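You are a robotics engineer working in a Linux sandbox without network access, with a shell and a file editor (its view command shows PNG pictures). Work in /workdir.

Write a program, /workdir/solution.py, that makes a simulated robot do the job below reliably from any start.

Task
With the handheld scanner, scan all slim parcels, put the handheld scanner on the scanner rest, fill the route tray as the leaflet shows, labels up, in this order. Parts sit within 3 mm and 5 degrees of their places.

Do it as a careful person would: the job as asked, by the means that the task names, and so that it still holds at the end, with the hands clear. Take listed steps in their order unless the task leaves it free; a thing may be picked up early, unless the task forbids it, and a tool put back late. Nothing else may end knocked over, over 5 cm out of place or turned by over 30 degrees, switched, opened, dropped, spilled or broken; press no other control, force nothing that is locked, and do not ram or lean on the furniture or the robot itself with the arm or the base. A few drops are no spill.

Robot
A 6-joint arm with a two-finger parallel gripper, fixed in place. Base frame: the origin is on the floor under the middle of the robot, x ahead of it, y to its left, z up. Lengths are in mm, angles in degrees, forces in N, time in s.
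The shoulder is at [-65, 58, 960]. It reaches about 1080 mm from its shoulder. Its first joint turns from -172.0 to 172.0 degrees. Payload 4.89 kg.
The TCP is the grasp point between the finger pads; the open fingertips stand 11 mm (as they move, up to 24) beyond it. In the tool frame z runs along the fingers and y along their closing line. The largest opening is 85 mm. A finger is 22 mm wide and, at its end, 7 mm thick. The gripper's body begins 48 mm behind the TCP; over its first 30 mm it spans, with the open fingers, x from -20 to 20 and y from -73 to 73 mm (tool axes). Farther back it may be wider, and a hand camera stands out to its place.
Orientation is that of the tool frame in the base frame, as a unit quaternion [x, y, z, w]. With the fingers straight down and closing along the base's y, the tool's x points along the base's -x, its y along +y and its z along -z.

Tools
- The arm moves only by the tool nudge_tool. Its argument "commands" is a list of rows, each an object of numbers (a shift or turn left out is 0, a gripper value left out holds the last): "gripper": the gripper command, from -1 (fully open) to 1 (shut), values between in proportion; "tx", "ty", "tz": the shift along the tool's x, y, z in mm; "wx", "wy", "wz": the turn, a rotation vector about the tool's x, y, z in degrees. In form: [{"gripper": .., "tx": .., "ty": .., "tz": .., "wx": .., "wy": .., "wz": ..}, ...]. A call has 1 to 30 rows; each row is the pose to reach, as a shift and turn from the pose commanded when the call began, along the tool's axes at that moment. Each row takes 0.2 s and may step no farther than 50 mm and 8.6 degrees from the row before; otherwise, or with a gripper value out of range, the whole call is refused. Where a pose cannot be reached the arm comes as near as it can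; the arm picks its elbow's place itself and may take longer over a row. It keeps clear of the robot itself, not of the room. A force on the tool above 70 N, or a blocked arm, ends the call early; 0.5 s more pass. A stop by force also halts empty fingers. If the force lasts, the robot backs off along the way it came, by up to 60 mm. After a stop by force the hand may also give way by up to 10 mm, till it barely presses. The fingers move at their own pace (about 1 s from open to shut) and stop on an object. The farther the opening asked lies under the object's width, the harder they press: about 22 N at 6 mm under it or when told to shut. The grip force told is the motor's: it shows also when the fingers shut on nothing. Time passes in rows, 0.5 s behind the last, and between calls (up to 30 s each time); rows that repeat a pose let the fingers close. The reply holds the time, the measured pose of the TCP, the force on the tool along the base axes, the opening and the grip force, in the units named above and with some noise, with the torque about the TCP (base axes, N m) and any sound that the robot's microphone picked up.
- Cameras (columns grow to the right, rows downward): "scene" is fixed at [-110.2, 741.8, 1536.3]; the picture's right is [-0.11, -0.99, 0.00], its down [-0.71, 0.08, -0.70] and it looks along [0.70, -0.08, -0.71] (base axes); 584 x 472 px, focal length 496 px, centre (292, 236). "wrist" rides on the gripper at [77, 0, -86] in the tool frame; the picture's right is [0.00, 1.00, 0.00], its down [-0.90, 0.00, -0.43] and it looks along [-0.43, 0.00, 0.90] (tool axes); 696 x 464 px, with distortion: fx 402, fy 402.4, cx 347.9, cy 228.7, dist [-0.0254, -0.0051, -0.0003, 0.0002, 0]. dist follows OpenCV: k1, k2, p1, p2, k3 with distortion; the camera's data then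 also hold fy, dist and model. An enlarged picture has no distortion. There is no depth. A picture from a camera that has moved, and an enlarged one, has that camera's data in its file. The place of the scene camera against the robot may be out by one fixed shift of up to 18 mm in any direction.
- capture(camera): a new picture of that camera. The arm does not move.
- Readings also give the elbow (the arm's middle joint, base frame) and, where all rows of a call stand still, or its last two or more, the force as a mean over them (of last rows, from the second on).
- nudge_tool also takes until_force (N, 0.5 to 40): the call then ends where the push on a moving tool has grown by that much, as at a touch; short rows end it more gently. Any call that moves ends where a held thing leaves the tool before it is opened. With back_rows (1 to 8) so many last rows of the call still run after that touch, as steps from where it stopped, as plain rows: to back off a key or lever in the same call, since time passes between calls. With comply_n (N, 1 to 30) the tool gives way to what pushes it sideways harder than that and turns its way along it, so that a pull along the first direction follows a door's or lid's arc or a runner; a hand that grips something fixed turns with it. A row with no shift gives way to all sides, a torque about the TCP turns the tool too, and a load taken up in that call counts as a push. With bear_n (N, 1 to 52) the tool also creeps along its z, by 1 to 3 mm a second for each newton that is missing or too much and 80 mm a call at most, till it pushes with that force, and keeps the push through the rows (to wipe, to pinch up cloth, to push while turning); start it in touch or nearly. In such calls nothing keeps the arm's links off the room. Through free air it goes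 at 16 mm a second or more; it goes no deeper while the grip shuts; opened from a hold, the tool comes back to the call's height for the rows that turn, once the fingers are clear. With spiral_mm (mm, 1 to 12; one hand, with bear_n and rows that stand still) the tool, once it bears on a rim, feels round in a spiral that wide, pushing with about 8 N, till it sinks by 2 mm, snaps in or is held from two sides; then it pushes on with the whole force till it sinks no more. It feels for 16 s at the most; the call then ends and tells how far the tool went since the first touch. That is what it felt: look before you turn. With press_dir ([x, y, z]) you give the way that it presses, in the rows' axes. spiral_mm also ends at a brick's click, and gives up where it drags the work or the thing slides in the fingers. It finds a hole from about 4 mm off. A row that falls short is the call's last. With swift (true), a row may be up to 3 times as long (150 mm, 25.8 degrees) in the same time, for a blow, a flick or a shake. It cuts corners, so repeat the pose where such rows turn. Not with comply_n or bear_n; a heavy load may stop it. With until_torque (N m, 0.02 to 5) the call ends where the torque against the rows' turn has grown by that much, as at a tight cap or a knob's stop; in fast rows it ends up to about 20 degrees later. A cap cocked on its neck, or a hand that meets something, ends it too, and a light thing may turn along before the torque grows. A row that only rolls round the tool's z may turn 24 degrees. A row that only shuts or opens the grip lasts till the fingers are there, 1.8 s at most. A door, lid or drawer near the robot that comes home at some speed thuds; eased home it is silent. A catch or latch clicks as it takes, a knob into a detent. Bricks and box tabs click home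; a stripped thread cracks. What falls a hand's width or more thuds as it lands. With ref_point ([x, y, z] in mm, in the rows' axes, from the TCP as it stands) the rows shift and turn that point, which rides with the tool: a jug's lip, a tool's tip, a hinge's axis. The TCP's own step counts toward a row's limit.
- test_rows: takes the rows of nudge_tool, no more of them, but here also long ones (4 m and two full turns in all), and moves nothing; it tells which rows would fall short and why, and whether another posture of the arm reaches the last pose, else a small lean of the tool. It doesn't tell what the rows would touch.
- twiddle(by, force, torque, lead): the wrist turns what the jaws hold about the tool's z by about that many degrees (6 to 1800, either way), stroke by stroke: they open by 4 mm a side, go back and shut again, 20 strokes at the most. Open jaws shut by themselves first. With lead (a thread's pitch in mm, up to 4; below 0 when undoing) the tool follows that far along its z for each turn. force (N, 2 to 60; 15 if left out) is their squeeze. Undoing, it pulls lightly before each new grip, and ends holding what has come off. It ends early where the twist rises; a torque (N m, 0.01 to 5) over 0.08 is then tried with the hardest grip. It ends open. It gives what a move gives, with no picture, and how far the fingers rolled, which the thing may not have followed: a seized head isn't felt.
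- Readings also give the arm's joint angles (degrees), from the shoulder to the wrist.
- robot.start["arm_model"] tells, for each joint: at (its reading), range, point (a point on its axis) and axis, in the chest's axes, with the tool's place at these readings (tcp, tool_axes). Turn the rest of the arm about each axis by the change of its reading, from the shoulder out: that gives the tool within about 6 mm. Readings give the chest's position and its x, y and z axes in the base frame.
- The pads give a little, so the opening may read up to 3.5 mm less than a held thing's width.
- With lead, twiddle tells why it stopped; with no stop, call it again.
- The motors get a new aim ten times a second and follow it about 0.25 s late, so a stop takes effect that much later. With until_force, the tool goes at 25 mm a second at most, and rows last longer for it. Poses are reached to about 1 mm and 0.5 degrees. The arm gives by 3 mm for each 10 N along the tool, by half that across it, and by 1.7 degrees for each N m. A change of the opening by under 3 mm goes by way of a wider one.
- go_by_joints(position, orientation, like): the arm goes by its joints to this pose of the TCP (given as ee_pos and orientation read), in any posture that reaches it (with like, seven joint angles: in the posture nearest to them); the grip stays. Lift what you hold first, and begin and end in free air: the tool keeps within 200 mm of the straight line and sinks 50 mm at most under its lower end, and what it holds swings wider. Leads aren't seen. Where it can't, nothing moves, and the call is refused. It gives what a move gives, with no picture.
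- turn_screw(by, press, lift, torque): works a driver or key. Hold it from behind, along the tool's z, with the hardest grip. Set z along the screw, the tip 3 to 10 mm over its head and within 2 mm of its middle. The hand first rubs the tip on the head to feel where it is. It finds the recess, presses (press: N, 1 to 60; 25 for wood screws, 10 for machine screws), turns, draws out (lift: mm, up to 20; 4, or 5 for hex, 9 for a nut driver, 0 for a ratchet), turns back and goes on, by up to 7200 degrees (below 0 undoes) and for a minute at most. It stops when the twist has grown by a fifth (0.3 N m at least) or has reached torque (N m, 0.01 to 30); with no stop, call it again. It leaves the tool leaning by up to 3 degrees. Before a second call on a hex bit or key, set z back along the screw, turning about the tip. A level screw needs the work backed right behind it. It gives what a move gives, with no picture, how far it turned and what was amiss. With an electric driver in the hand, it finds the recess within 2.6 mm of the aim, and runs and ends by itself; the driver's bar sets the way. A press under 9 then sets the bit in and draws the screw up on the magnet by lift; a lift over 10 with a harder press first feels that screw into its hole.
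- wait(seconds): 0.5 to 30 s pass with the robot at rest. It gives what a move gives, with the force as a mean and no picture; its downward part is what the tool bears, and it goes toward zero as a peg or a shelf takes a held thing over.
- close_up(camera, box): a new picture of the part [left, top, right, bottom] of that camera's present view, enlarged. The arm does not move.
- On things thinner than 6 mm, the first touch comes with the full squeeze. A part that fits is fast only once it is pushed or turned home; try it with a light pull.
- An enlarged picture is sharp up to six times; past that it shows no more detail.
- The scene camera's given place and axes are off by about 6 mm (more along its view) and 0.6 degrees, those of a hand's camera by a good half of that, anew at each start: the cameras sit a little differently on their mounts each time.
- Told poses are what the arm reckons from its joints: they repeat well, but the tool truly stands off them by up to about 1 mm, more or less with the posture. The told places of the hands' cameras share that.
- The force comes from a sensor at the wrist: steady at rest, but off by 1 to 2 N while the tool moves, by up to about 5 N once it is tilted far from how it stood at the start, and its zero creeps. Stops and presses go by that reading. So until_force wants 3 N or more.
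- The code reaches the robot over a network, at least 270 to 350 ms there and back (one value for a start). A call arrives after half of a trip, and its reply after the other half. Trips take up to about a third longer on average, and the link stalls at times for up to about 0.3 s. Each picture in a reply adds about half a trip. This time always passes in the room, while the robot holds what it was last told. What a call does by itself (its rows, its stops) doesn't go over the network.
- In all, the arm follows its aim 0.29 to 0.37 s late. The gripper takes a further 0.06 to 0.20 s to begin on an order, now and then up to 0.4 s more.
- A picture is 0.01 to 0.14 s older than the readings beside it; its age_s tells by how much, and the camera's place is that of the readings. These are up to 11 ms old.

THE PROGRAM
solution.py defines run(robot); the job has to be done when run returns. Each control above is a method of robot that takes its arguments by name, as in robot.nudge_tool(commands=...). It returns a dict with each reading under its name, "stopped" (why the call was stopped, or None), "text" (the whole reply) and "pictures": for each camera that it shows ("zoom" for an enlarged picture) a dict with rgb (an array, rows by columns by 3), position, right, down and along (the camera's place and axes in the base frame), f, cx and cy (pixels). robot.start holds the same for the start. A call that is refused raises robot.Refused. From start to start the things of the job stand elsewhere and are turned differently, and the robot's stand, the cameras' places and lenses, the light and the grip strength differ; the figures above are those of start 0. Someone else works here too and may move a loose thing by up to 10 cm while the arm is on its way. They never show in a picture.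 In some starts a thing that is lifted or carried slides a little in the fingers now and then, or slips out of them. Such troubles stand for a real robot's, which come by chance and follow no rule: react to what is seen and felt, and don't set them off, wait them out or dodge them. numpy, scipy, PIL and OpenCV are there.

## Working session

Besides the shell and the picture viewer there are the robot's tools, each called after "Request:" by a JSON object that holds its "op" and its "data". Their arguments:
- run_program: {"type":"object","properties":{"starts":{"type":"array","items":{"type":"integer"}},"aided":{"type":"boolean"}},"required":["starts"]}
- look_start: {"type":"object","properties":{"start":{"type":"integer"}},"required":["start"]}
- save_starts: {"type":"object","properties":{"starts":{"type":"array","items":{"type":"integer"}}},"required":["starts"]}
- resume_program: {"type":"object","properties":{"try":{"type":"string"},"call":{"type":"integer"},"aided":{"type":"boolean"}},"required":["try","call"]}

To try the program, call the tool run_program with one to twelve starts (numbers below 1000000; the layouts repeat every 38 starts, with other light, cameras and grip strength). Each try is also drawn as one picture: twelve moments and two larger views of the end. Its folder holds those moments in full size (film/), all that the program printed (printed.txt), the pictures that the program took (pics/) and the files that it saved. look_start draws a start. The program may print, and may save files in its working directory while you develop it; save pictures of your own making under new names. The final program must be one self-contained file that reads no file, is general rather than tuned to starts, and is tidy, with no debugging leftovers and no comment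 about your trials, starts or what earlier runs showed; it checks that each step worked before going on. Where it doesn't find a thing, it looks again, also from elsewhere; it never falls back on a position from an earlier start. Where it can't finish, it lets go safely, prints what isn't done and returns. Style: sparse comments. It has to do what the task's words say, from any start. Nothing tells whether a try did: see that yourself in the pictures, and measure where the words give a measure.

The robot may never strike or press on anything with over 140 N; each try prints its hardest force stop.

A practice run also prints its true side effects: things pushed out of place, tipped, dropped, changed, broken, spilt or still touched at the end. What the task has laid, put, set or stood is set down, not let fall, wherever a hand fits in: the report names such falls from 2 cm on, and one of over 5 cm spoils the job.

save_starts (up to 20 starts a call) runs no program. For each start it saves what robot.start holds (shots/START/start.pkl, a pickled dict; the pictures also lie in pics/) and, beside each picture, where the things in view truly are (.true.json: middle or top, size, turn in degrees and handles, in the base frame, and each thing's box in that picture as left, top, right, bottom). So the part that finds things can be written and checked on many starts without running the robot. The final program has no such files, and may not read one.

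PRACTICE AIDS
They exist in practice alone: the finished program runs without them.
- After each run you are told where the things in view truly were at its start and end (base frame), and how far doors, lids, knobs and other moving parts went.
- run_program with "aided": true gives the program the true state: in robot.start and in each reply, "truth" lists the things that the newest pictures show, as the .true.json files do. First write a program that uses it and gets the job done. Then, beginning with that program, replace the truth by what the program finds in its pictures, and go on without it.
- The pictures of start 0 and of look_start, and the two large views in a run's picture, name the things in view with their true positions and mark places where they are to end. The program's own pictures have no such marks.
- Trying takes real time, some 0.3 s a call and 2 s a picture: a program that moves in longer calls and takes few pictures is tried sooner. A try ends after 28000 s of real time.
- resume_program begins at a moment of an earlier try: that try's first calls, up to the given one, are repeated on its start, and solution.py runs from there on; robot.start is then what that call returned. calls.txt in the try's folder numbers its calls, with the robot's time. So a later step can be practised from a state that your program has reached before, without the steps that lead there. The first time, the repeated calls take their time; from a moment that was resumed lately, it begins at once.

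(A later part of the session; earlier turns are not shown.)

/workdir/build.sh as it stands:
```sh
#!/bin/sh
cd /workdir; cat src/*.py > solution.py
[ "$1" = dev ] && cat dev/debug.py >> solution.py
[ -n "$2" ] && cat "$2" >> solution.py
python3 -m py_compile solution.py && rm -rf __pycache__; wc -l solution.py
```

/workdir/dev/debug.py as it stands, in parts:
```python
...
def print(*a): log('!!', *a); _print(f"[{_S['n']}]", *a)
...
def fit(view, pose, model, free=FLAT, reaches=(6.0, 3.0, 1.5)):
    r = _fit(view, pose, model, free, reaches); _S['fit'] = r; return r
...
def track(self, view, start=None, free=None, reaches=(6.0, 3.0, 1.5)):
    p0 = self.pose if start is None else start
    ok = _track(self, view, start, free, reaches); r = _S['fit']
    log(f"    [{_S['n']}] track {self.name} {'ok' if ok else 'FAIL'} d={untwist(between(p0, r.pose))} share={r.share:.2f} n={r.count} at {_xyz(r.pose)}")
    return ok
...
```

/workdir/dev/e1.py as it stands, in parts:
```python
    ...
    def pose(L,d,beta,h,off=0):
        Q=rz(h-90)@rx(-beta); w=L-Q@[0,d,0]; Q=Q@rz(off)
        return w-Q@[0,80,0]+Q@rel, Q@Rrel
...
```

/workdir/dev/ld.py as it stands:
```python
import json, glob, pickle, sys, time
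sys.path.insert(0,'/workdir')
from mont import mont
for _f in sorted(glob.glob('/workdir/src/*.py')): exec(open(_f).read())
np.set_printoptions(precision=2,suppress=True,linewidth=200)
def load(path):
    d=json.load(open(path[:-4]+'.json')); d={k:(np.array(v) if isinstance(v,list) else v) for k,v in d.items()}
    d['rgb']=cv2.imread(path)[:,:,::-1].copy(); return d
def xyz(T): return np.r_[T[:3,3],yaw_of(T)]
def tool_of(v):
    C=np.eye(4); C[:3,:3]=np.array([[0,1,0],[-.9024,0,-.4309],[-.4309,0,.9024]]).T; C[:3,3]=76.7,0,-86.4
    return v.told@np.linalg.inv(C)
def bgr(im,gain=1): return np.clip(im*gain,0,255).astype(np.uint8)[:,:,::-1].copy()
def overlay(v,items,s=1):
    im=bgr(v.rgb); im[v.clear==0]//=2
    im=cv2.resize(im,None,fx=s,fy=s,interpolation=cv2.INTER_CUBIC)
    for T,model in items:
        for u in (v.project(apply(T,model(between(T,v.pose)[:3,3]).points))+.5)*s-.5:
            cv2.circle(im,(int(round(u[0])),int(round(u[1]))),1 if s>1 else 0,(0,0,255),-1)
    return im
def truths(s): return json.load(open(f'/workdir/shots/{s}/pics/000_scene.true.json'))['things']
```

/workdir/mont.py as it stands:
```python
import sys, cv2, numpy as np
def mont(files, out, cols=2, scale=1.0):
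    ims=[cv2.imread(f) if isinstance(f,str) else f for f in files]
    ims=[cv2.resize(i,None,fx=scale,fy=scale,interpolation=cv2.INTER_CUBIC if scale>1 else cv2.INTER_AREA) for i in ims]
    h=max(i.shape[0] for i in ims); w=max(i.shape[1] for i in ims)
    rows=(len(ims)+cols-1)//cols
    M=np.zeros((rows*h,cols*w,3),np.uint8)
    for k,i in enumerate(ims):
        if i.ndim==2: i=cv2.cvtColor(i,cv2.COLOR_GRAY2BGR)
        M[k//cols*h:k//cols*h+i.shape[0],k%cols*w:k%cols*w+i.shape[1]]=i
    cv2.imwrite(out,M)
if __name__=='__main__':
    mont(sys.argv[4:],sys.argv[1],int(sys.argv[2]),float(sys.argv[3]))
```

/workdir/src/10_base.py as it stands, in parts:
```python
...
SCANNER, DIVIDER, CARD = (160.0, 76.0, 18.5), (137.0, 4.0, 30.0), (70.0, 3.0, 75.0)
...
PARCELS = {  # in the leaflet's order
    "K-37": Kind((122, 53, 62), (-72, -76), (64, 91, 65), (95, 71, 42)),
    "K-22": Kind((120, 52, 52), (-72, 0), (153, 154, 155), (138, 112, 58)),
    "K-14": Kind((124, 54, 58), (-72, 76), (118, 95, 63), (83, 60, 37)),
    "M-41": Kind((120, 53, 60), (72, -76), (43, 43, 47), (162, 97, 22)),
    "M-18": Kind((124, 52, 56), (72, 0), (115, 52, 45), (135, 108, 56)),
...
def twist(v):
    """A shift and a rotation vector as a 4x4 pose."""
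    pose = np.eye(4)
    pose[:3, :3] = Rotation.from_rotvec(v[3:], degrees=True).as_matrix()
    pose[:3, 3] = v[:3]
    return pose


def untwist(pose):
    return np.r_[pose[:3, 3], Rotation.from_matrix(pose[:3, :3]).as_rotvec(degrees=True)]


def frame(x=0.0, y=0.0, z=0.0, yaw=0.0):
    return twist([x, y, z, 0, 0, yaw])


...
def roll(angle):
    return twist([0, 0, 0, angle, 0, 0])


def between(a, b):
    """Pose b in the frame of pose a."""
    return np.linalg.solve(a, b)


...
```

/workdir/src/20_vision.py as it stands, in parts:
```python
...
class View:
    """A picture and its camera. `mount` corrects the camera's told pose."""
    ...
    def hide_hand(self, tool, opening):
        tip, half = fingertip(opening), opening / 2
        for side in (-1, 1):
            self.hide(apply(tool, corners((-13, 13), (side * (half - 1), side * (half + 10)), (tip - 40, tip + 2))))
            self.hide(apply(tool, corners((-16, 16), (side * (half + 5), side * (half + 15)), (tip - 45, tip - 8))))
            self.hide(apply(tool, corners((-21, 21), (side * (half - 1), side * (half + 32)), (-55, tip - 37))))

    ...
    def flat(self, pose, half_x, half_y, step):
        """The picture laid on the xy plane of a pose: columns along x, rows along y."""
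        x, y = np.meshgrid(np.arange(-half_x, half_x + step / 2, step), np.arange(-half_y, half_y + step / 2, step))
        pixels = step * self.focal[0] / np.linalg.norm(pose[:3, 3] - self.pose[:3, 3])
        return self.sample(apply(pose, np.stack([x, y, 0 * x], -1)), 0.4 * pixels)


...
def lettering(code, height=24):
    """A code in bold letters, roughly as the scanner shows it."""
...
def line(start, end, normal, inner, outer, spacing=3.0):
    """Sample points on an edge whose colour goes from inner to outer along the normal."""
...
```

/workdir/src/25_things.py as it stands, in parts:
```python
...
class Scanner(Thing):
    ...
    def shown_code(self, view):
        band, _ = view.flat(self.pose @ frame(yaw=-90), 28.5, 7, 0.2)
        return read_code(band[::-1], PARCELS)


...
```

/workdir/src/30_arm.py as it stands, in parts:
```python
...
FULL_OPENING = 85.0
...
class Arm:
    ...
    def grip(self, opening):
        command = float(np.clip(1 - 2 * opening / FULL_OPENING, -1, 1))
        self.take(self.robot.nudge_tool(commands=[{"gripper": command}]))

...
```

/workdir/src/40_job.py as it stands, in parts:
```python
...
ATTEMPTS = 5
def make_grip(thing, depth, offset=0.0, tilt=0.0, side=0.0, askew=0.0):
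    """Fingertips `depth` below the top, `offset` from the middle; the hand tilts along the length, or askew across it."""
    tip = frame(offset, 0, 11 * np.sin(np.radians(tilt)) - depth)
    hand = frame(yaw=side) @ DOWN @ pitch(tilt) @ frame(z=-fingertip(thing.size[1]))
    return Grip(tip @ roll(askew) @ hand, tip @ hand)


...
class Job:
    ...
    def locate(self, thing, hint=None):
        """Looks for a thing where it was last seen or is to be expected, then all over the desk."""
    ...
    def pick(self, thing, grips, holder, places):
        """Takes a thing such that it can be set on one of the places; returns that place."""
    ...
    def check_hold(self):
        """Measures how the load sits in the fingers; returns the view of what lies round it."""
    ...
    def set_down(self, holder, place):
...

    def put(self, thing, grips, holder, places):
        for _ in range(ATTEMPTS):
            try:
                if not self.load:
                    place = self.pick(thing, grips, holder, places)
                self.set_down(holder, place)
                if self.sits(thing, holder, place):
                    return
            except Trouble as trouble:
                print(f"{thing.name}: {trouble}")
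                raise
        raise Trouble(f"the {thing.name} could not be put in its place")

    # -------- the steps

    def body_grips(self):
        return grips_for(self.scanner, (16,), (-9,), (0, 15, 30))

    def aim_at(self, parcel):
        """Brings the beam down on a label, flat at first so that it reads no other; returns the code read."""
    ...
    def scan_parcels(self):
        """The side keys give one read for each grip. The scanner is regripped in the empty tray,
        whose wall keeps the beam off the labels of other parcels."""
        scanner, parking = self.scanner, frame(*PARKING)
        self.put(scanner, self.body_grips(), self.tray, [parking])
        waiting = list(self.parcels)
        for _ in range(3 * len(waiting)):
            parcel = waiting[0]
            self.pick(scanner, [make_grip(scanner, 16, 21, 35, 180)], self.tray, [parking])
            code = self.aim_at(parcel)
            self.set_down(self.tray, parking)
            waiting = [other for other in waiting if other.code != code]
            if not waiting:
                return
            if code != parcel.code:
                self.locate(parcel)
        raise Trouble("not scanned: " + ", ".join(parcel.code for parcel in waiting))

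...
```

```bash
cd /workdir; ls runs/013_start5 runs/013_start5/pics | tr '\n' ' '; cat runs/013_start5/log.txt; cut -c1-200 runs/013_start5/calls.txt | tail -12; D=runs/013_start5/pics; python3 mont.py tmp/a.png 4 0.6 $(ls $D/*wrist.png | tail -8)
```

```text
runs/013_start5: calls.txt film film.png log.txt pics printed.txt solution.py  runs/013_start5/pics: 000_scene.json 000_scene.png 000_wrist.json 000_wrist.png 001_scene.json 001_scene.png 003_wrist.json 003_wrist.png 007_wrist.json 007_wrist.png 010_wrist.json 010_wrist.png 013_wrist.json 013_wrist.png 015_wrist.json 015_wrist.png 018_wrist.json 018_wrist.png 021_wrist.json 021_wrist.png 025_wrist.json 025_wrist.png 030_wrist.json 030_wrist.png 033_wrist.json 033_wrist.png     [3] track route tray ok d=[-2.08 -0.76  0.    0.   -0.   -0.43] share=0.80 n=440 at [665.79 327.87 756.   -48.43]
    [6] track route tray ok d=[-2.41  1.5   0.    0.   -0.   -0.07] share=0.69 n=288 at [656.84 331.18 756.   -48.5 ]
    [8] track route tray ok d=[-6.35 -1.17  0.    0.   -0.    0.15] share=0.63 n=224 at [659.72 326.17 756.   -48.35]
    [10] track route tray ok d=[ 0.57  1.38  0.    0.   -0.   -0.13] share=0.77 n=347 at [665.6  330.65 756.   -48.48]
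    [12] track route tray ok d=[-0.12 -0.28  0.    0.   -0.   -0.06] share=0.73 n=349 at [661.33 335.04 756.   -48.54]
  [12 t=27] calibrate_camera: [ 2.81 -0.43 -1.51  0.18  0.26  0.18] tray [661.11 330.56 756.   -48.59]
    [14] track parcel K-37 ok d=[-1.66 -2.16  4.33  0.   -0.   -1.91] share=1.00 n=128 at [484.38 515.57 820.33 -50.5 ]
    [14] track parcel K-22 ok d=[-0.26 -0.19  2.3   0.   -0.   -2.01] share=0.83 n=103 at [449.23 685.38 808.3  -50.6 ]
    [14] track parcel K-14 FAIL d=[ 0.    1.1  -0.19  0.   -0.   -3.01] share=0.97 n=124 at [321.38 572.27 811.81 -51.6 ]
    [14] track parcel K-14 ok d=[-1.46  1.05  3.85  0.   -0.    2.97] share=0.98 n=126 at [420.92 459.33 815.85 -45.62]
    [14] track parcel M-41 ok d=[ 0.3  -2.44  4.75  0.   -0.    3.  ] share=1.00 n=124 at [384.92 627.91 818.75 -45.59]
    [14] track parcel M-18 ok d=[-1.6  -1.36  4.3   0.   -0.    2.07] share=1.00 n=128 at [548.   571.62 814.3  -46.52]
    [14] track parcel M-05 ok d=[-0.    1.09  3.82  0.   -0.   -3.02] share=0.98 n=122 at [321.37 572.26 811.82 -51.6 ]
    [16] track stand ok d=[ 0.38 -1.93  0.    0.   -0.    2.01] share=0.81 n=533 at [877.7   34.7  759.   -51.57]
    [16] track scanner ok d=[ 0.95 -0.18 -0.48  0.    0.   -3.98] share=1.00 n=118 at [921.14 -45.86 828.02  38.44]
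  [16 t=39] choose: scanner grip [-9.    0.   -1.59] z [ 0.  0. -1.] x -1.0 place [72.   0.  18.5  0.   0.  97. ]
    [19] track scanner ok d=[0.72 0.23 0.4  0.   0.   0.01] share=0.99 n=117 at [921.56 -45.23 828.43  38.45]
    [22] feel step 5.0 left [-0.11  0.43 -0.64] F=[-0.2 -0.1 -0.6] w=85.0
    [23] track scanner ok d=[ 0.19  0.28 -0.08  0.    0.    0.01] share=0.93 n=86 at [921.53 -44.9  828.34  38.46]
    [24] shut w=74.9 f=32.5
    [26] track scanner ok d=[-0.9   0.    1.26  0.   -0.11  0.  ] share=0.65 n=50 at [921.39 -46.21 879.38  38.64]
      [27 t=61] STOP stopped in row 17: the held thing left the tool; the commanded pose is now the measured one F=[0.  0.  0.6]
!! scanner: the arm stopped short (stopped in row 17: the held thing left the tool; the commanded pose is now the measured one)
!! Stopped: the arm stopped short (stopped in row 17: the held thing left the tool; the commanded pose is now the measured one). Not done: scan the parcels; put the scanner on its rest; insert the dividers; insert the route card; put the parcels in the tray.
16 39.5 s capture
17 43.5 s nudge_tool
18 44.8 s nudge_tool
19 45.1 s capture
20 46.5 s nudge_tool
21 47.7 s nudge_tool
22 50.8 s nudge_tool
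23 51.2 s capture
24 53.6 s nudge_tool
25 55.6 s nudge_tool
26 56.0 s capture
27 61.3 s nudge_tool
```

View /workdir/tmp/a.png

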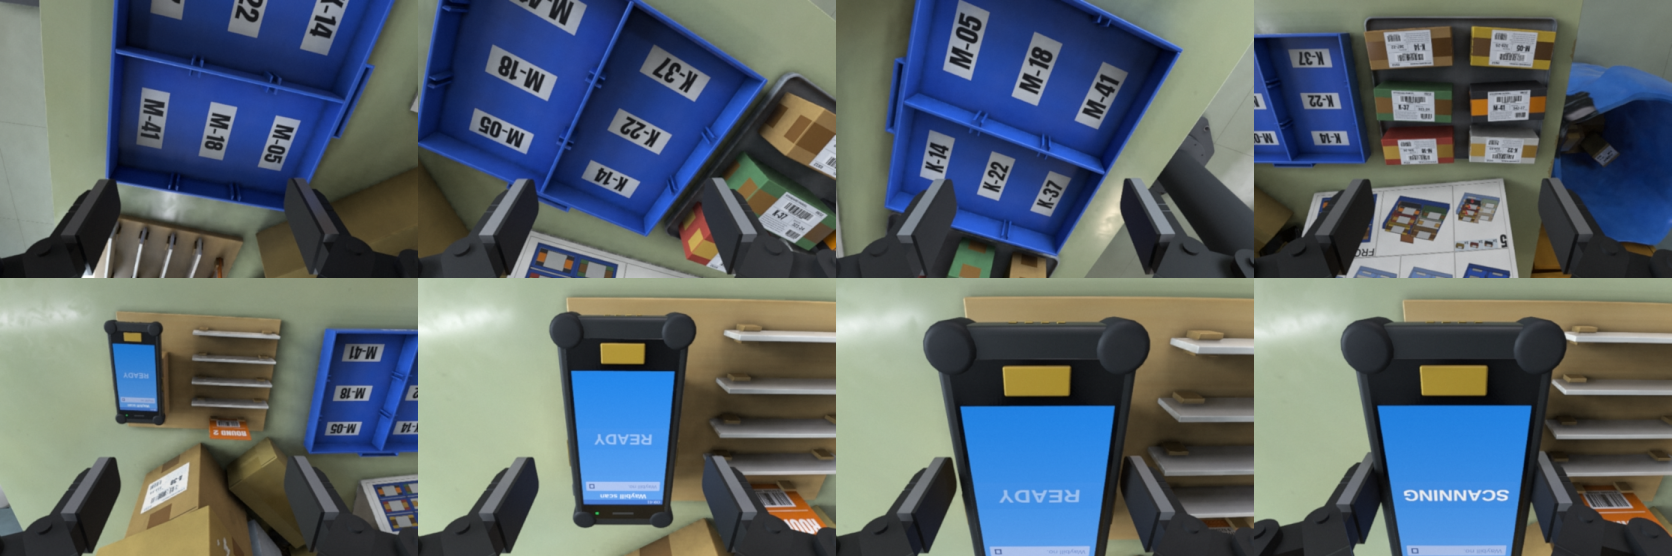

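```bash
cd /workdir; cat > dev/t.py <<'E'
exec(open('dev/ld.py').read())
M=twist([ 2.81,-0.43,-1.51,0.18,0.26,0.18])
sc=Scanner('s',SCANNER); ims=[]
for f in ('runs/010_start5/pics/069_zoom.png','runs/010_start5/pics/073_zoom.png','runs/010_start5/pics/077_zoom.png','runs/010_start5/pics/075_wrist.png'):
    v=View(load(f),M); sc.pose=frame(921.5,-45.5,828.5,38.4); sc.track(v)
    im,_=v.flat(sc.pose@frame(0,37,0)@roll(90)@frame(0,-9,0),50,14,0.125)
    im=bgr(im[::-1],2.5)
    for x in range(-50,51,10): cv2.line(im,(int((x+50)*8),0),(int((x+50)*8),25 if x else 60),(0,0,255),1)
    ims.append(im)
mont(ims,'tmp/a.png',2)
E
python3 dev/t.py
```

```text
(no output)
```

View /workdir/tmp/a.png

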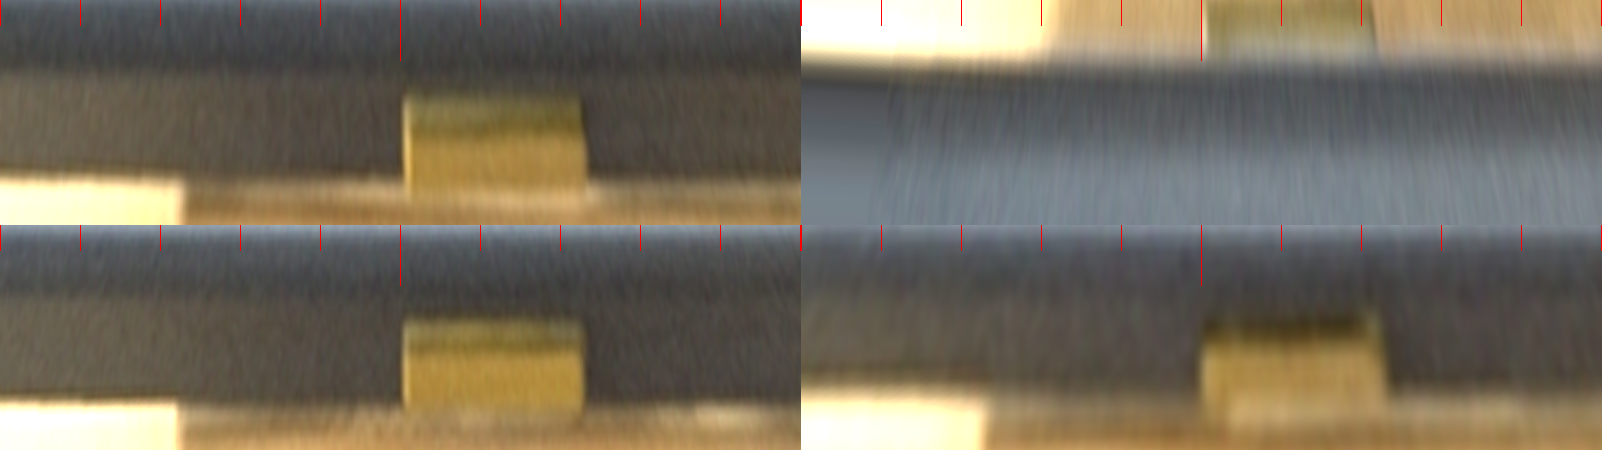

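```bash
cd /workdir; python3 - <<'E'
s=open('src/40_job.py').read()
s=s.replace("(16,), (-9,), (0, 15, 30)","(16,), (-15,), (0, 15, 30)").replace("make_grip(scanner, 16, 21, 35, 180)","make_grip(scanner, 16, 17, 35, 180)")
s=s.replace('''                print(f"{thing.name}: {trouble}")
                raise
''','''                self.recover(thing, trouble)
''')
s=s.replace('''    def put(self, thing, grips, holder, places):''','''    def recover(self, thing, trouble):
        """After a hitch: goes on with the load if it is still held, or else looks for it."""
        print(f"{thing.name}: {trouble}")
        arm = self.arm
        if self.load:
            try:
                self.check_hold()
                return
            except Trouble:
                thing.pose, self.load = arm.pose @ self.held, None
                arm.grip(FULL_OPENING)
        self.locate(thing)

    def put(self, thing, grips, holder, places):''')
s=s.replace('''            self.pick(scanner, [make_grip(scanner, 16, 17, 35, 180)], self.tray, [parking])
            code = self.aim_at(parcel)
            self.set_down(self.tray, parking)
            waiting = [other for other in waiting if other.code != code]
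            if not waiting:
                return
            if code != parcel.code:
                self.locate(parcel)
''','''            try:
                if not self.load:
                    self.pick(scanner, [make_grip(scanner, 16, 17, 35, 180)], self.tray, [parking])
                code = self.aim_at(parcel)
                waiting = [other for other in waiting if other.code != code]
                self.set_down(self.tray, parking)
                if code != parcel.code:
                    self.locate(parcel)
            except Trouble as trouble:
                self.recover(scanner, trouble)
                self.put(scanner, self.body_grips(), self.tray, [parking])
            if not waiting:
                return
''')
s=s.replace('''        for _ in range(ATTEMPTS):
            try:
                if not self.load:
                    place = self.pick''','''        place = places[0]
        for _ in range(ATTEMPTS):
            try:
                if not self.load:
                    place = self.pick''')
open('src/40_job.py','w').write(s)
E
./build.sh dev
```

```text
1017 solution.py
```

Request:
{"op": "run_program", "data": {"starts": [5], "aided": true}}

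```text
start 5: the program ran to its end; ended at 627 s after 307 calls; force stops 0; side effects: handheld scanner was let fall 5 cm into its place; picture: runs/014_start5/film.png
truly, at the start (base frame, mm): handheld scanner middle [920.0, -45.0, 820.0], turned -52.0 degrees; scanner rest top [920.0, -45.0, 810.0], turned -52.0 degrees; slim parcel middle [421.0, 460.0, 783.0], turned -46.0 degrees; slim parcel middle [450.0, 688.0, 780.0], turned -51.0 degrees; slim parcel middle [486.0, 517.0, 785.0], turned 129.0 degrees; slim parcel middle [321.0, 575.0, 781.0], turned -52.0 degrees; slim parcel middle [550.0, 574.0, 782.0], turned -47.0 degrees; slim parcel middle [385.0, 631.0, 784.0], turned 134.0 degrees; white divider middle [778.0, 34.0, 774.0], turned -52.0 degrees; white divider middle [809.0, 59.0, 774.0], turned -52.0 degrees; white divider middle [841.0, 83.0, 774.0], turned -52.0 degrees; white divider middle [872.0, 108.0, 774.0], turned -52.0 degrees; orange route card middle [903.0, 133.0, 796.0], turned -52.0 degrees; blue route tray middle [665.0, 335.0, 768.0], turned -49.0 degrees; front scan key middle [874.0, -82.0, 829.0], slid to -0.0 (shut 0.0, open 1.0); left scan key middle [907.0, -8.0, 820.0], slid to -0.0 (shut 0.0, open 1.0)
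truly, at the end (base frame, mm): handheld scanner middle [724.0, 298.0, 766.0], turned -29.0 degrees; scanner rest top [920.0, -45.0, 810.0], turned -52.0 degrees; slim parcel middle [421.0, 460.0, 783.0], turned -46.0 degrees; slim parcel middle [450.0, 688.0, 780.0], turned -51.0 degrees; slim parcel middle [486.0, 517.0, 785.0], turned 129.0 degrees; slim parcel middle [321.0, 575.0, 781.0], turned -52.0 degrees; slim parcel middle [550.0, 574.0, 782.0], turned -47.0 degrees; slim parcel middle [385.0, 631.0, 784.0], turned 134.0 degrees; white divider middle [778.0, 34.0, 774.0], turned -52.0 degrees; white divider middle [809.0, 59.0, 774.0], turned -52.0 degrees; white divider middle [841.0, 83.0, 774.0], turned -52.0 degrees; white divider middle [872.0, 108.0, 774.0], turned -52.0 degrees; orange route card middle [903.0, 133.0, 796.0], turned -52.0 degrees; front scan key middle [695.0, 246.0, 776.0], slid to -0.0 (shut 0.0, open 1.0); left scan key middle [697.0, 326.0, 766.0], slid to -0.0 (shut 0.0, open 1.0); blue route tray middle [665.0, 336.0, 768.0], turned -49.0 degrees
truly, parts that move: front scan key slides from 0 (shut) to 1 (open) mm: -0 at the start, -0 to -0 on the way, -0 at the end; left scan key slides from 0 (shut) to 1 (open) mm: -0 at the start, -0 to 1.3 on the way, -0 at the end; right scan key slides from 0 (shut) to 1 (open) mm: -0 at the start, -0 to 1.3 on the way, 1.2 at the end; scanner power key slides from 0 (shut) to 1 (open) mm: -0 at the start, -0 to -0 on the way, -0 at the end
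[91] scanner: the arm stopped short (stopped in row 5: the held thing left the tool; the commanded pose is now the measured one)
[106] scanner: it has slipped
[204] scanner: the arm stopped short (stopped in row 5: the held thing left the tool; the commanded pose is now the measured one)
[220] scanner: it has slipped
[240] scanner: it has slipped
[261] scanner: it has slipped
[281] scanner: it has slipped
[302] scanner: it has slipped
[307] Stopped: the scanner could not be put in its place. Not done: scan the parcels; put the scanner on its rest; insert the dividers; insert the route card; put the parcels in the tray.
```

```bash
cd /workdir; cut -c1-170 runs/014_start5/log.txt | sed -n '17,125p'; ls runs/014_start5/pics | grep png | tr '\n' ' '
```

```text
  [16 t=39] choose: scanner grip [-15.     0.    -1.59] z [ 0.  0. -1.] x -1.0 place [72.   0.  18.5  0.   0.  97. ]
    [19] track scanner ok d=[0.61 0.35 0.48 0.   0.   0.06] share=0.98 n=116 at [921.51 -45.25 828.41  38.5 ]
    [22] feel step 5.0 left [ 0.32  0.39 -0.22] F=[-0.3  0.2 -0.5] w=85.0
    [23] track scanner ok d=[ 0.3   0.25 -0.1   0.    0.   -0.03] share=0.93 n=82 at [921.59 -44.87 828.31  38.48]
    [24] shut w=73.8 f=32.4
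    [26] track scanner ok d=[-1.67  0.    1.41 -0.    0.28 -0.  ] share=0.67 n=48 at [920.44 -45.89 879.61  38.68]
    [28] track scanner ok d=[ 0.74 -0.   -1.39  0.   -0.2   0.  ] share=0.79 n=58 at [710.44 277.62 822.4   48.31]
    [28] track route tray ok d=[-0.67  0.02  0.    0.   -0.    0.11] share=0.80 n=87 at [660.66 331.07 756.   -48.47]
      [31 t=67] STOP stopped in row 10: the force on the tool changed by as much as was asked; the commanded pose now lies on the row's line, as far along as the tool got
    [31] feel step 5.0 left [-0.39  0.48  1.03] F=[ 0.   0.1 -1.1] w=73.8
      [32 t=69] STOP stopped in row 5: the force on the tool changed by as much as was asked; the commanded pose now lies on the row's line, as far along as the tool got 
    [32] feel step 1.0 left [ 0.61  0.48 11.23] F=[-0.7 -0.2 -2.2] w=73.8
    [35] track scanner ok d=[ 1.14 -1.15 -0.07  0.    0.   -0.01] share=0.92 n=109 at [710.02 277.27 774.43  48.52]
    [35] track route tray ok d=[-0.13  0.12  0.    0.   -0.    0.02] share=0.77 n=84 at [660.67 331.25 756.   -48.44]
  [35 t=72] sits: scanner True [ 0.98 -1.26 -0.07  0.    0.   -0.03]
  [35 t=72] choose: scanner grip [8.74 0.   2.11] z [ 0.57 -0.   -0.82] x 0.8 place [72.   0.  18.5  0.   0.  97. ]
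    [39] track scanner ok d=[-0.63  0.39 -0.4   0.    0.   -0.02] share=1.00 n=76 at [709.31 277.06 774.03  48.5 ]
    [41] feel step 5.0 left [ 0.2  -0.01 -0.24] F=[-1.3  1.5 -0.2] w=85.0
    [42] track scanner ok d=[-0.02 -0.08  0.55  0.    0.    0.01] share=1.00 n=65 at [709.36 277.   774.58  48.51]
    [43] shut w=75.2 f=32.8
    [45] track scanner ok d=[ 0.69 -0.   -1.17  0.    0.84 -0.  ] share=0.64 n=42 at [710.34 277.96 822.24  48.41]
    [48] track scanner ok d=[-1.39  0.    0.91 -0.   -0.05 -0.  ] share=1.00 n=66 at [561.21 428.5  985.31 131.44]
  [48 t=100] aim_at: K-37 -> K-37
    [50] track scanner ok d=[ 0.12  0.   -0.25 -0.   -0.16  0.  ] share=0.64 n=42 at [707.96 277.79 823.56  48.32]
    [50] track route tray ok d=[-0.3  -0.16  0.    0.   -0.   -0.24] share=0.68 n=96 at [660.35 331.37 756.   -48.68]
    [53] feel step 5.0 left [-0.04 -0.39  0.57] F=[-0.5  0.9 -3.4] w=75.2
      [54 t=114] STOP stopped in row 10: the force on the tool changed by as much as was asked; the commanded pose now lies on the row's line, as far along as the tool go
    [54] feel step 1.0 left [ 0.26 -0.39  4.87] F=[-1.4  0.1 -2.5] w=75.2
  [56 t=118] choose: scanner grip [8.74 0.   2.11] z [ 0.57 -0.   -0.82] x 0.8 place [72.   0.  18.5  0.   0.  97. ]
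    [59] track scanner ok d=[-0.77 -1.15 -0.44  0.    0.   -0.03] share=1.00 n=76 at [708.23 275.95 774.06  48.29]
    [62] feel step 5.0 left [-0.34  0.03 -0.67] F=[-0.3  0.8 -0.9] w=85.0
    [63] track scanner ok d=[ 0.02  0.07  0.4   0.    0.   -0.03] share=1.00 n=66 at [708.2  276.01 774.46  48.26]
    [64] shut w=75.2 f=32.6
    [66] track scanner ok d=[ 1.19 -0.   -1.37  0.    0.88  0.  ] share=0.64 n=42 at [708.45 277.29 822.56  47.9 ]
    [69] track scanner ok d=[-1.12  0.    0.76 -0.   -0.4   0.  ] share=0.64 n=42 at [526.06 598.45 972.43 131.46]
  [69 t=139] aim_at: K-22 -> None
    [72] track scanner ok d=[-0.04 -0.   -0.27  0.   -0.28  0.  ] share=0.64 n=42 at [707.3  277.61 823.81  48.15]
    [72] track route tray ok d=[-0.08 -0.12  0.    0.   -0.   -0.03] share=0.67 n=97 at [660.21 331.34 756.   -48.72]
    [75] feel step 5.0 left [-0.42  0.04 -0.22] F=[-1.1  1.2 -2.9] w=75.2
      [76 t=155] STOP stopped in row 10: the force on the tool changed by as much as was asked; the commanded pose now lies on the row's line, as far along as the tool go
    [76] feel step 1.0 left [-0.12  0.54  3.98] F=[-0.9  1.5 -3. ] w=75.2
    [81] track parcel K-22 ok d=[-0.66  0.62  2.43  0.   -0.   -1.86] share=0.84 n=104 at [449.41 686.47 808.43 -50.58]
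  [81 t=166] choose: scanner grip [8.74 0.   2.11] z [ 0.57 -0.   -0.82] x 0.8 place [72.   0.  18.5  0.   0.  97. ]
    [85] track scanner ok d=[-0.65 -0.19 -0.51  0.    0.   -0.19] share=1.00 n=78 at [707.42 276.62 773.99  48.09]
    [88] feel step 5.0 left [-0.06  0.58 -0.81] F=[-0.2  0.6 -0.9] w=85.0
    [89] track scanner ok d=[ 0.25 -0.15  0.43  0.    0.   -0.01] share=1.00 n=64 at [707.7  276.71 774.43  48.07]
    [90] shut w=75.2 f=32.8
      [91 t=188] STOP stopped in row 5: the held thing left the tool; the commanded pose is now the measured one F=[-0.4  1.  -1.1]
!! scanner: the arm stopped short (stopped in row 5: the held thing left the tool; the commanded pose is now the measured one)
    [96] track scanner ok d=[ 14.11  -2.14 -53.7    0.     0.     0.45] share=1.00 n=118 at [713.84 280.09 774.8   51.73]
  [96 t=200] choose: scanner grip [-15.     0.    -1.59] z [ 0.  0. -1.] x -1.0 place [72.   0.  18.5  0.   0.  97. ]
    [99] track scanner ok d=[ 1.26  0.2  -0.35  0.    0.    0.02] share=0.97 n=115 at [714.46 281.2  774.45  51.76]
    [102] feel step 5.0 left [0.12 0.58 0.34] F=[0.3 0.1 1.2] w=85.0
    [103] track scanner ok d=[ 0.47  0.22  0.43  0.    0.   -0.02] share=0.91 n=80 at [714.58 281.7  774.88  51.73]
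    [104] shut w=73.8 f=32.2
    [106] track scanner FAIL d=[-0.88 -0.    1.41  0.   -0.21  0.  ] share=0.59 n=43 at [714.3  280.49 825.86  51.95]
!! scanner: it has slipped
    [107] track scanner ok d=[-1.25  0.    0.59  0.   -0.22  0.  ] share=0.62 n=45 at [714.07 280.19 825.04  51.95]
    [109] track scanner ok d=[-0.34  0.    1.32  0.    0.04  0.  ] share=0.66 n=47 at [706.93 276.86 825.07  48.26]
    [109] track route tray ok d=[ 0.39  0.21  0.    0.   -0.    0.24] share=0.76 n=85 at [660.62 331.19 756.   -48.48]
    [112] feel step 5.0 left [ 0.05 -0.28  0.05] F=[ 0.1  0.6 -2.2] w=73.8
      [113 t=226] STOP stopped in row 6: the force on the tool changed by as much as was asked; the commanded pose now lies on the row's line, as far along as the tool go
    [113] feel step 1.0 left [ 0.05 -0.28  8.45] F=[-0.1  0.1 -1.3] w=73.8
    [116] track scanner ok d=[ 0.43 -1.09  0.14  0.    0.   -0.27] share=0.94 n=111 at [709.45 276.88 774.64  48.25]
    [116] track route tray ok d=[ 0.13  0.05  0.    0.   -0.   -0.01] share=0.78 n=82 at [660.74 331.13 756.   -48.49]
  [116 t=230] sits: scanner True [ 0.41 -0.97  0.14  0.    0.   -0.26]
  [116 t=230] choose: scanner grip [8.74 0.   2.11] z [ 0.57 -0.   -0.82] x 0.8 place [72.   0.  18.5  0.   0.  97. ]
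    [120] track scanner ok d=[-0.79  0.09 -0.46  0.    0.   -0.02] share=1.00 n=77 at [708.86 276.34 774.18  48.23]
    [123] feel step 5.0 left [-0.08 -0.36 -0.09] F=[-0.5  1.2 -0.7] w=85.0
    [124] track scanner ok d=[ 0.32 -0.06  0.23  0.    0.    0.  ] share=1.00 n=66 at [709.11 276.54 774.41  48.23]
    [125] shut w=75.2 f=32.2
    [127] track scanner ok d=[ 1.08 -0.   -1.95 -0.   -0.39 -0.  ] share=0.64 n=42 at [710.07 277.63 821.78  48.  ]
    [130] track scanner ok d=[-0.25  0.   -2.52  0.   -2.07  0.  ] share=0.87 n=59 at [528.03 598.05 970.21 131.58]
  [130 t=259] aim_at: K-22 -> None
    [133] track scanner ok d=[ 1.36  0.   -4.55 -0.   -1.65 -0.  ] share=0.63 n=43 at [709.39 278.8  820.25  48.51]
    [133] track route tray ok d=[-0.48  0.1   0.    0.   -0.   -0.22] share=0.70 n=105 at [660.5  331.56 756.   -48.71]
    [136] feel step 5.0 left [-0.27  0.17  0.02] F=[-0.2  0.8 -3. ] w=75.2
      [137 t=275] STOP stopped in row 12: the force on the tool changed by as much as was asked; the commanded pose now lies on the row's line, as far along as the tool g
    [137] feel step 1.0 left [ 0.43 -0.33  3.02] F=[-1.3  1.9 -2.1] w=75.2
    [142] track parcel K-22 ok d=[-0.07  0.01  2.3   0.   -0.   -1.88] share=0.84 n=104 at [449.37 686.53 808.3  -50.58]
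  [142 t=287] choose: scanner grip [8.74 0.   2.11] z [ 0.57 -0.   -0.82] x 0.8 place [72.   0.  18.5  0.   0.  97. ]
    [146] track scanner ok d=[-0.83 -0.6  -0.29  0.    0.    0.31] share=1.00 n=76 at [707.9  276.44 774.21  48.6 ]
    [149] feel step 5.0 left [ 0.22 -0.2   0.58] F=[-0.6  1.1 -0.9] w=85.0
    [150] track scanner ok d=[ 0.03  0.17  0.39  0.    0.   -0.02] share=1.00 n=66 at [707.79 276.58 774.6   48.59]
    [151] shut w=75.2 f=32.8
    [153] track scanner ok d=[ 1.58  0.   -3.26  0.    0.98  0.  ] share=0.64 n=42 at [709.55 277.43 820.19  48.73]
    [156] track scanner ok d=[-2.02  0.    1.65 -0.   -0.6  -0.  ] share=1.00 n=66 at [526.27 600.26 974.09 131.31]
  [156 t=316] aim_at: K-22 -> None
    [159] track scanner ok d=[-0.62 -0.    0.18  0.   -0.18 -0.  ] share=0.64 n=42 at [707.3  277.49 824.1   48.31]
    [159] track route tray ok d=[ 1.02 -0.35  0.    0.   -0.   -0.02] share=0.73 n=109 at [660.91 330.56 756.   -48.72]
    [162] feel step 5.0 left [ 0.3   0.03 -0.89] F=[-0.2  0.9 -3.2] w=75.2
      [163 t=332] STOP stopped in row 11: the force on the tool changed by as much as was asked; the commanded pose now lies on the row's line, as far along as the tool g
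    [163] feel step 1.0 left [-0.    0.03  4.01] F=[-1.1  1.1 -1.9] w=75.2
    [168] track parcel K-22 ok d=[ 0.66 -0.44  3.29  0.   -0.   -1.86] share=0.84 n=104 at [449.48 685.74 809.29 -50.58]
  [168 t=344] choose: scanner grip [8.74 0.   2.11] z [ 0.57 -0.   -0.82] x 0.8 place [72.   0.  18.5  0.   0.  97. ]
    [172] track scanner ok d=[-0.63 -0.96 -0.42  0.    0.   -0.1 ] share=1.00 n=78 at [708.7  275.34 774.08  48.17]
    [175] feel step 5.0 left [-0.13  0.95 -0.3 ] F=[-1.9  0.6 -0.7] w=85.0
    [176] track scanner ok d=[0.2  0.17 0.44 0.   0.   0.01] share=1.00 n=65 at [708.71 275.6  774.52  48.18]
    [177] shut w=75.2 f=33.1
    [179] track scanner ok d=[-0.13 -0.   -0.68  0.   -0.77  0.  ] share=0.80 n=53 at [709.1  275.28 822.97  47.88]
    [182] track scanner ok d=[-0.35  0.   -1.93 -0.   -0.44 -0.  ] share=0.71 n=47 at [527.25 597.06 972.29 131.16]
  [182 t=372] aim_at: K-22 -> None
    [185] track scanner ok d=[ 0.29 -0.   -0.97 -0.    0.33 -0.  ] share=0.64 n=42 at [708.08 276.92 823.99  48.14]
    [185] track route tray ok d=[-0.99  0.27  0.    0.   -0.    0.03] share=0.71 n=102 at [660.46 331.49 756.   -48.7 ]
    [188] feel step 5.0 left [ 0.14  0.23 -0.4 ] F=[-0.5  1.2 -2.2] w=75.2
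      [189 t=388] STOP stopped in row 10: the force on the tool changed by as much as was asked; the commanded pose now lies on the row's line, as far along as the tool g
    [189] feel step 1.0 left [-0.66  0.13  5.1 ] F=[-1.2  1.2 -1.5] w=75.2
    [194] track parcel K-22 ok d=[-0.56  0.3   2.51  0.   -0.   -1.89] share=0.84 n=104 at [449.34 686.35 808.51 -50.59]
  [194 t=400] choose: scanner grip [8.74 0.   2.11] z [ 0.57 -0.   -0.82] x 0.8 place [72.   0.  18.5  0.   0.  97. ]
000_scene.png 000_wrist.png 001_scene.png 003_wrist.png 007_wrist.png 010_wrist.png 013_wrist.png 015_wrist.png 018_wrist.png 021_wrist.png 025_wrist.png 030_wrist.png 033_wrist.png 036_wrist.png 046_wrist.png 051_wrist.png 055_wrist.png 059_wrist.png 063_wrist.png 066_wrist.png 077_wrist.png 082_wrist.png 085_wrist.png 089_wrist.png 093_wrist.png 104_wrist.png 109_wrist.png 114_wrist.png 117_wrist.png 122_wrist.png 125_wrist.png 130_wrist.png 133_wrist.png 134_wrist.png 136_wrist.png 144_wrist.png 149_wrist.png 153_wrist.png 157_wrist.png 160_wrist.png 164_wrist.png 174_wrist.png 179_wrist.png 183_wrist.png 186_wrist.png 190_wrist.png 193_wrist.png 203_wrist.png 208_wrist.png 212_wrist.png 215_wrist.png 219_wrist.png 222_wrist.png 232_wrist.png 236_wrist.png 241_wrist.png 244_wrist.png 248_wrist.png 253_wrist.png 257_wrist.png 260_wrist.png 261_wrist.png 266_wrist.png 269_wrist.png 271_wrist.png 275_wrist.png 279_wrist.png 282_wrist.png 283_wrist.png 287_wrist.png 290_wrist.png 292_wrist.png 297_wrist.png 301_wrist.png 304_wrist.png 305_wrist.png 309_wrist.png 313_wrist.png 315_wrist.png 319_wrist.png 322_wrist.png 325_wrist.png 326_wrist.png 331_wrist.png 334_wrist.png 336_wrist.png 340_wrist.png 344_wrist.png 348_wrist.png 349_wrist.png 353_wrist.png 
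```

```bash
cd /workdir; cat > dev/t.py <<'E'
exec(open('dev/ld.py').read())
M=twist([ 2.81,-0.43,-1.51,0.18,0.26,0.18])
sc=Scanner('s',SCANNER); ims=[]
D='runs/014_start5/pics/'
for k,g in ((33,0),(36,0),(59,1),(63,1),(66,1),(85,1),(89,1),(93,1),(133,0),(136,0),(157,1),(160,1),(164,1)):
    v=View(load(D+f'{k:03d}_wrist.png'),M); tool=tool_of(v); v.hide_hand(tool,75)
    G=make_grip(sc,16,17,35,180) if g else make_grip(sc,16,-15)
    p0=tool@np.linalg.inv(G.holding)
    for free in ([0,1,2,4,5],[0,1,2,3,4,5]):
        f=fit(v,p0,sc.edges,free,(10,5,3,1.5)); print(k,untwist(between(p0,f.pose)),round(f.share,2),f.count,end='   ')
    sc.pose=f.pose; print(sc.shown_code(v))
    if k in (33,36,59,89,160,164): ims.append(overlay(v,[(f.pose,sc.edges)]))
mont(ims,'tmp/a.png',3,0.8)
E
python3 dev/t.py
```

```text
33 [ 0.16  0.01 -0.16  0.   -0.59  0.18] 0.91 73   33 [ 0.15 -0.02 -0.14  0.2  -0.59  0.19] 0.92 74   None
36 [ 0.14  0.01 -0.11  0.   -0.65  0.16] 0.9 72   36 [ 0.14 -0.02 -0.09  0.15 -0.65  0.18] 0.91 73   None
59 [-0.14  0.05  0.37  0.    0.63 -0.12] 1.0 66   59 [-0.14  0.01  0.36  0.22  0.62 -0.11] 1.0 65   None
63 [-0.02  0.05  0.19 -0.    0.65 -0.11] 1.0 66   63 [-0.02  0.01  0.18  0.26  0.65 -0.1 ] 1.0 66   None
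66 [ 0.09  0.05 -0.    0.    0.66 -0.13] 1.0 66   66 [ 0.1   0.03 -0.01  0.16  0.67 -0.12] 1.0 66   None
85 [ 0.09  0.07  0.72 -0.    0.37 -0.16] 1.0 66   85 [ 0.09  0.07  0.72 -0.01  0.37 -0.16] 1.0 66   None
89 [ 0.13  0.06  0.54 -0.    0.31 -0.16] 1.0 66   89 [ 0.13  0.06  0.54  0.02  0.31 -0.16] 1.0 66   None
93 [ 0.3   0.06  0.4  -0.    0.42 -0.17] 1.0 66   93 [ 0.3   0.08  0.4  -0.08  0.42 -0.17] 1.0 66   None
133 [-0.07 -0.07 -0.14 -0.    0.12 -0.19] 0.92 70   133 [-0.06 -0.03 -0.16 -0.27  0.11 -0.23] 0.92 70   None
136 [-0.06 -0.07 -0.15 -0.    0.12 -0.19] 0.92 70   136 [-0.05 -0.03 -0.17 -0.28  0.11 -0.23] 0.92 70   None
157 [ 0.72  0.   -0.29 -0.    0.09  0.09] 1.0 66   157 [ 0.72  0.02 -0.28 -0.14  0.1   0.08] 1.0 66   None
160 [ 1.55 -0.02 -3.33  0.   -1.76  0.05] 1.0 68   160 [ 1.55 -0.05 -3.34  0.28 -1.76  0.06] 1.0 68   None
164 [ 1.68  0.02 -3.48  0.   -1.69  0.02] 1.0 68   164 [ 1.68 -0.02 -3.49  0.32 -1.68  0.04] 1.0 68   None
```

View /workdir/tmp/a.png

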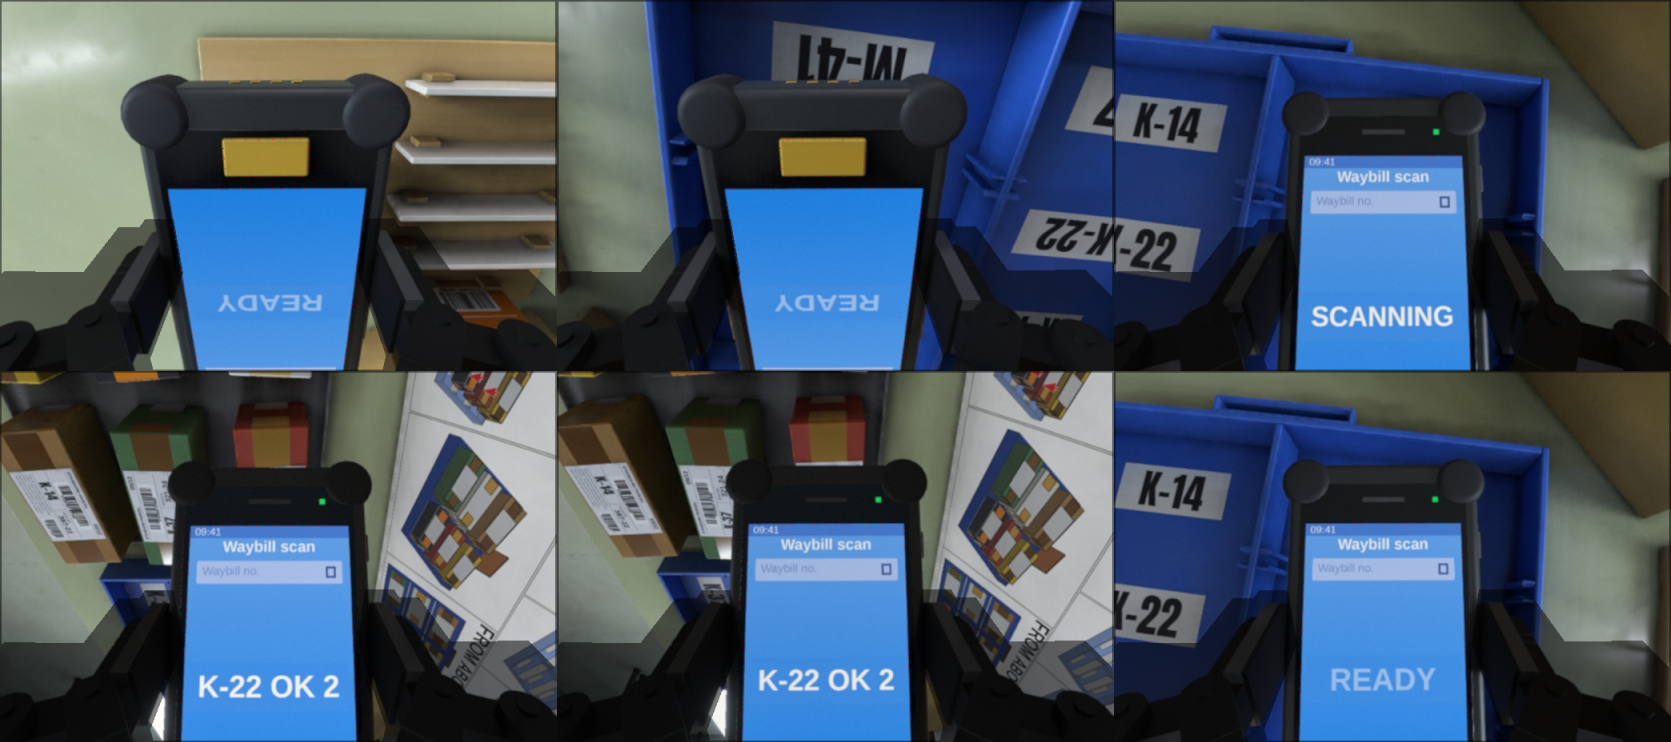

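```bash
cd /workdir; cat > dev/t.py <<'E'
exec(open('dev/ld.py').read())
M=twist([ 2.81,-0.43,-1.51,0.18,0.26,0.18])
sc=Scanner('s',SCANNER); ims=[]
for D,ks in (('runs/014_start5/pics/',(63,89,160,59)),('runs/011_start5/pics/',(23,44,100,115))):
  for k in ks:
    v=View(load(D+f'{k:03d}_wrist.png'),M); tool=tool_of(v); v.hide_hand(tool,75)
    p0=tool@np.linalg.inv(make_grip(sc,16,19,35,180).holding)
    sc.pose=fit(v,p0,sc.edges,[0,1,2,4,5],(10,5,3,1.5)).pose
    band,_=v.flat(sc.pose@frame(yaw=-90),28.5,7,0.2); ims.append(bgr(band[::-1]))
for c in list(PARCELS)+['A-30']: ims.append(lettering(c,30))
mont(ims,'tmp/a.png',4,1.4)
E
python3 dev/t.py
```

```text
(no output)
```

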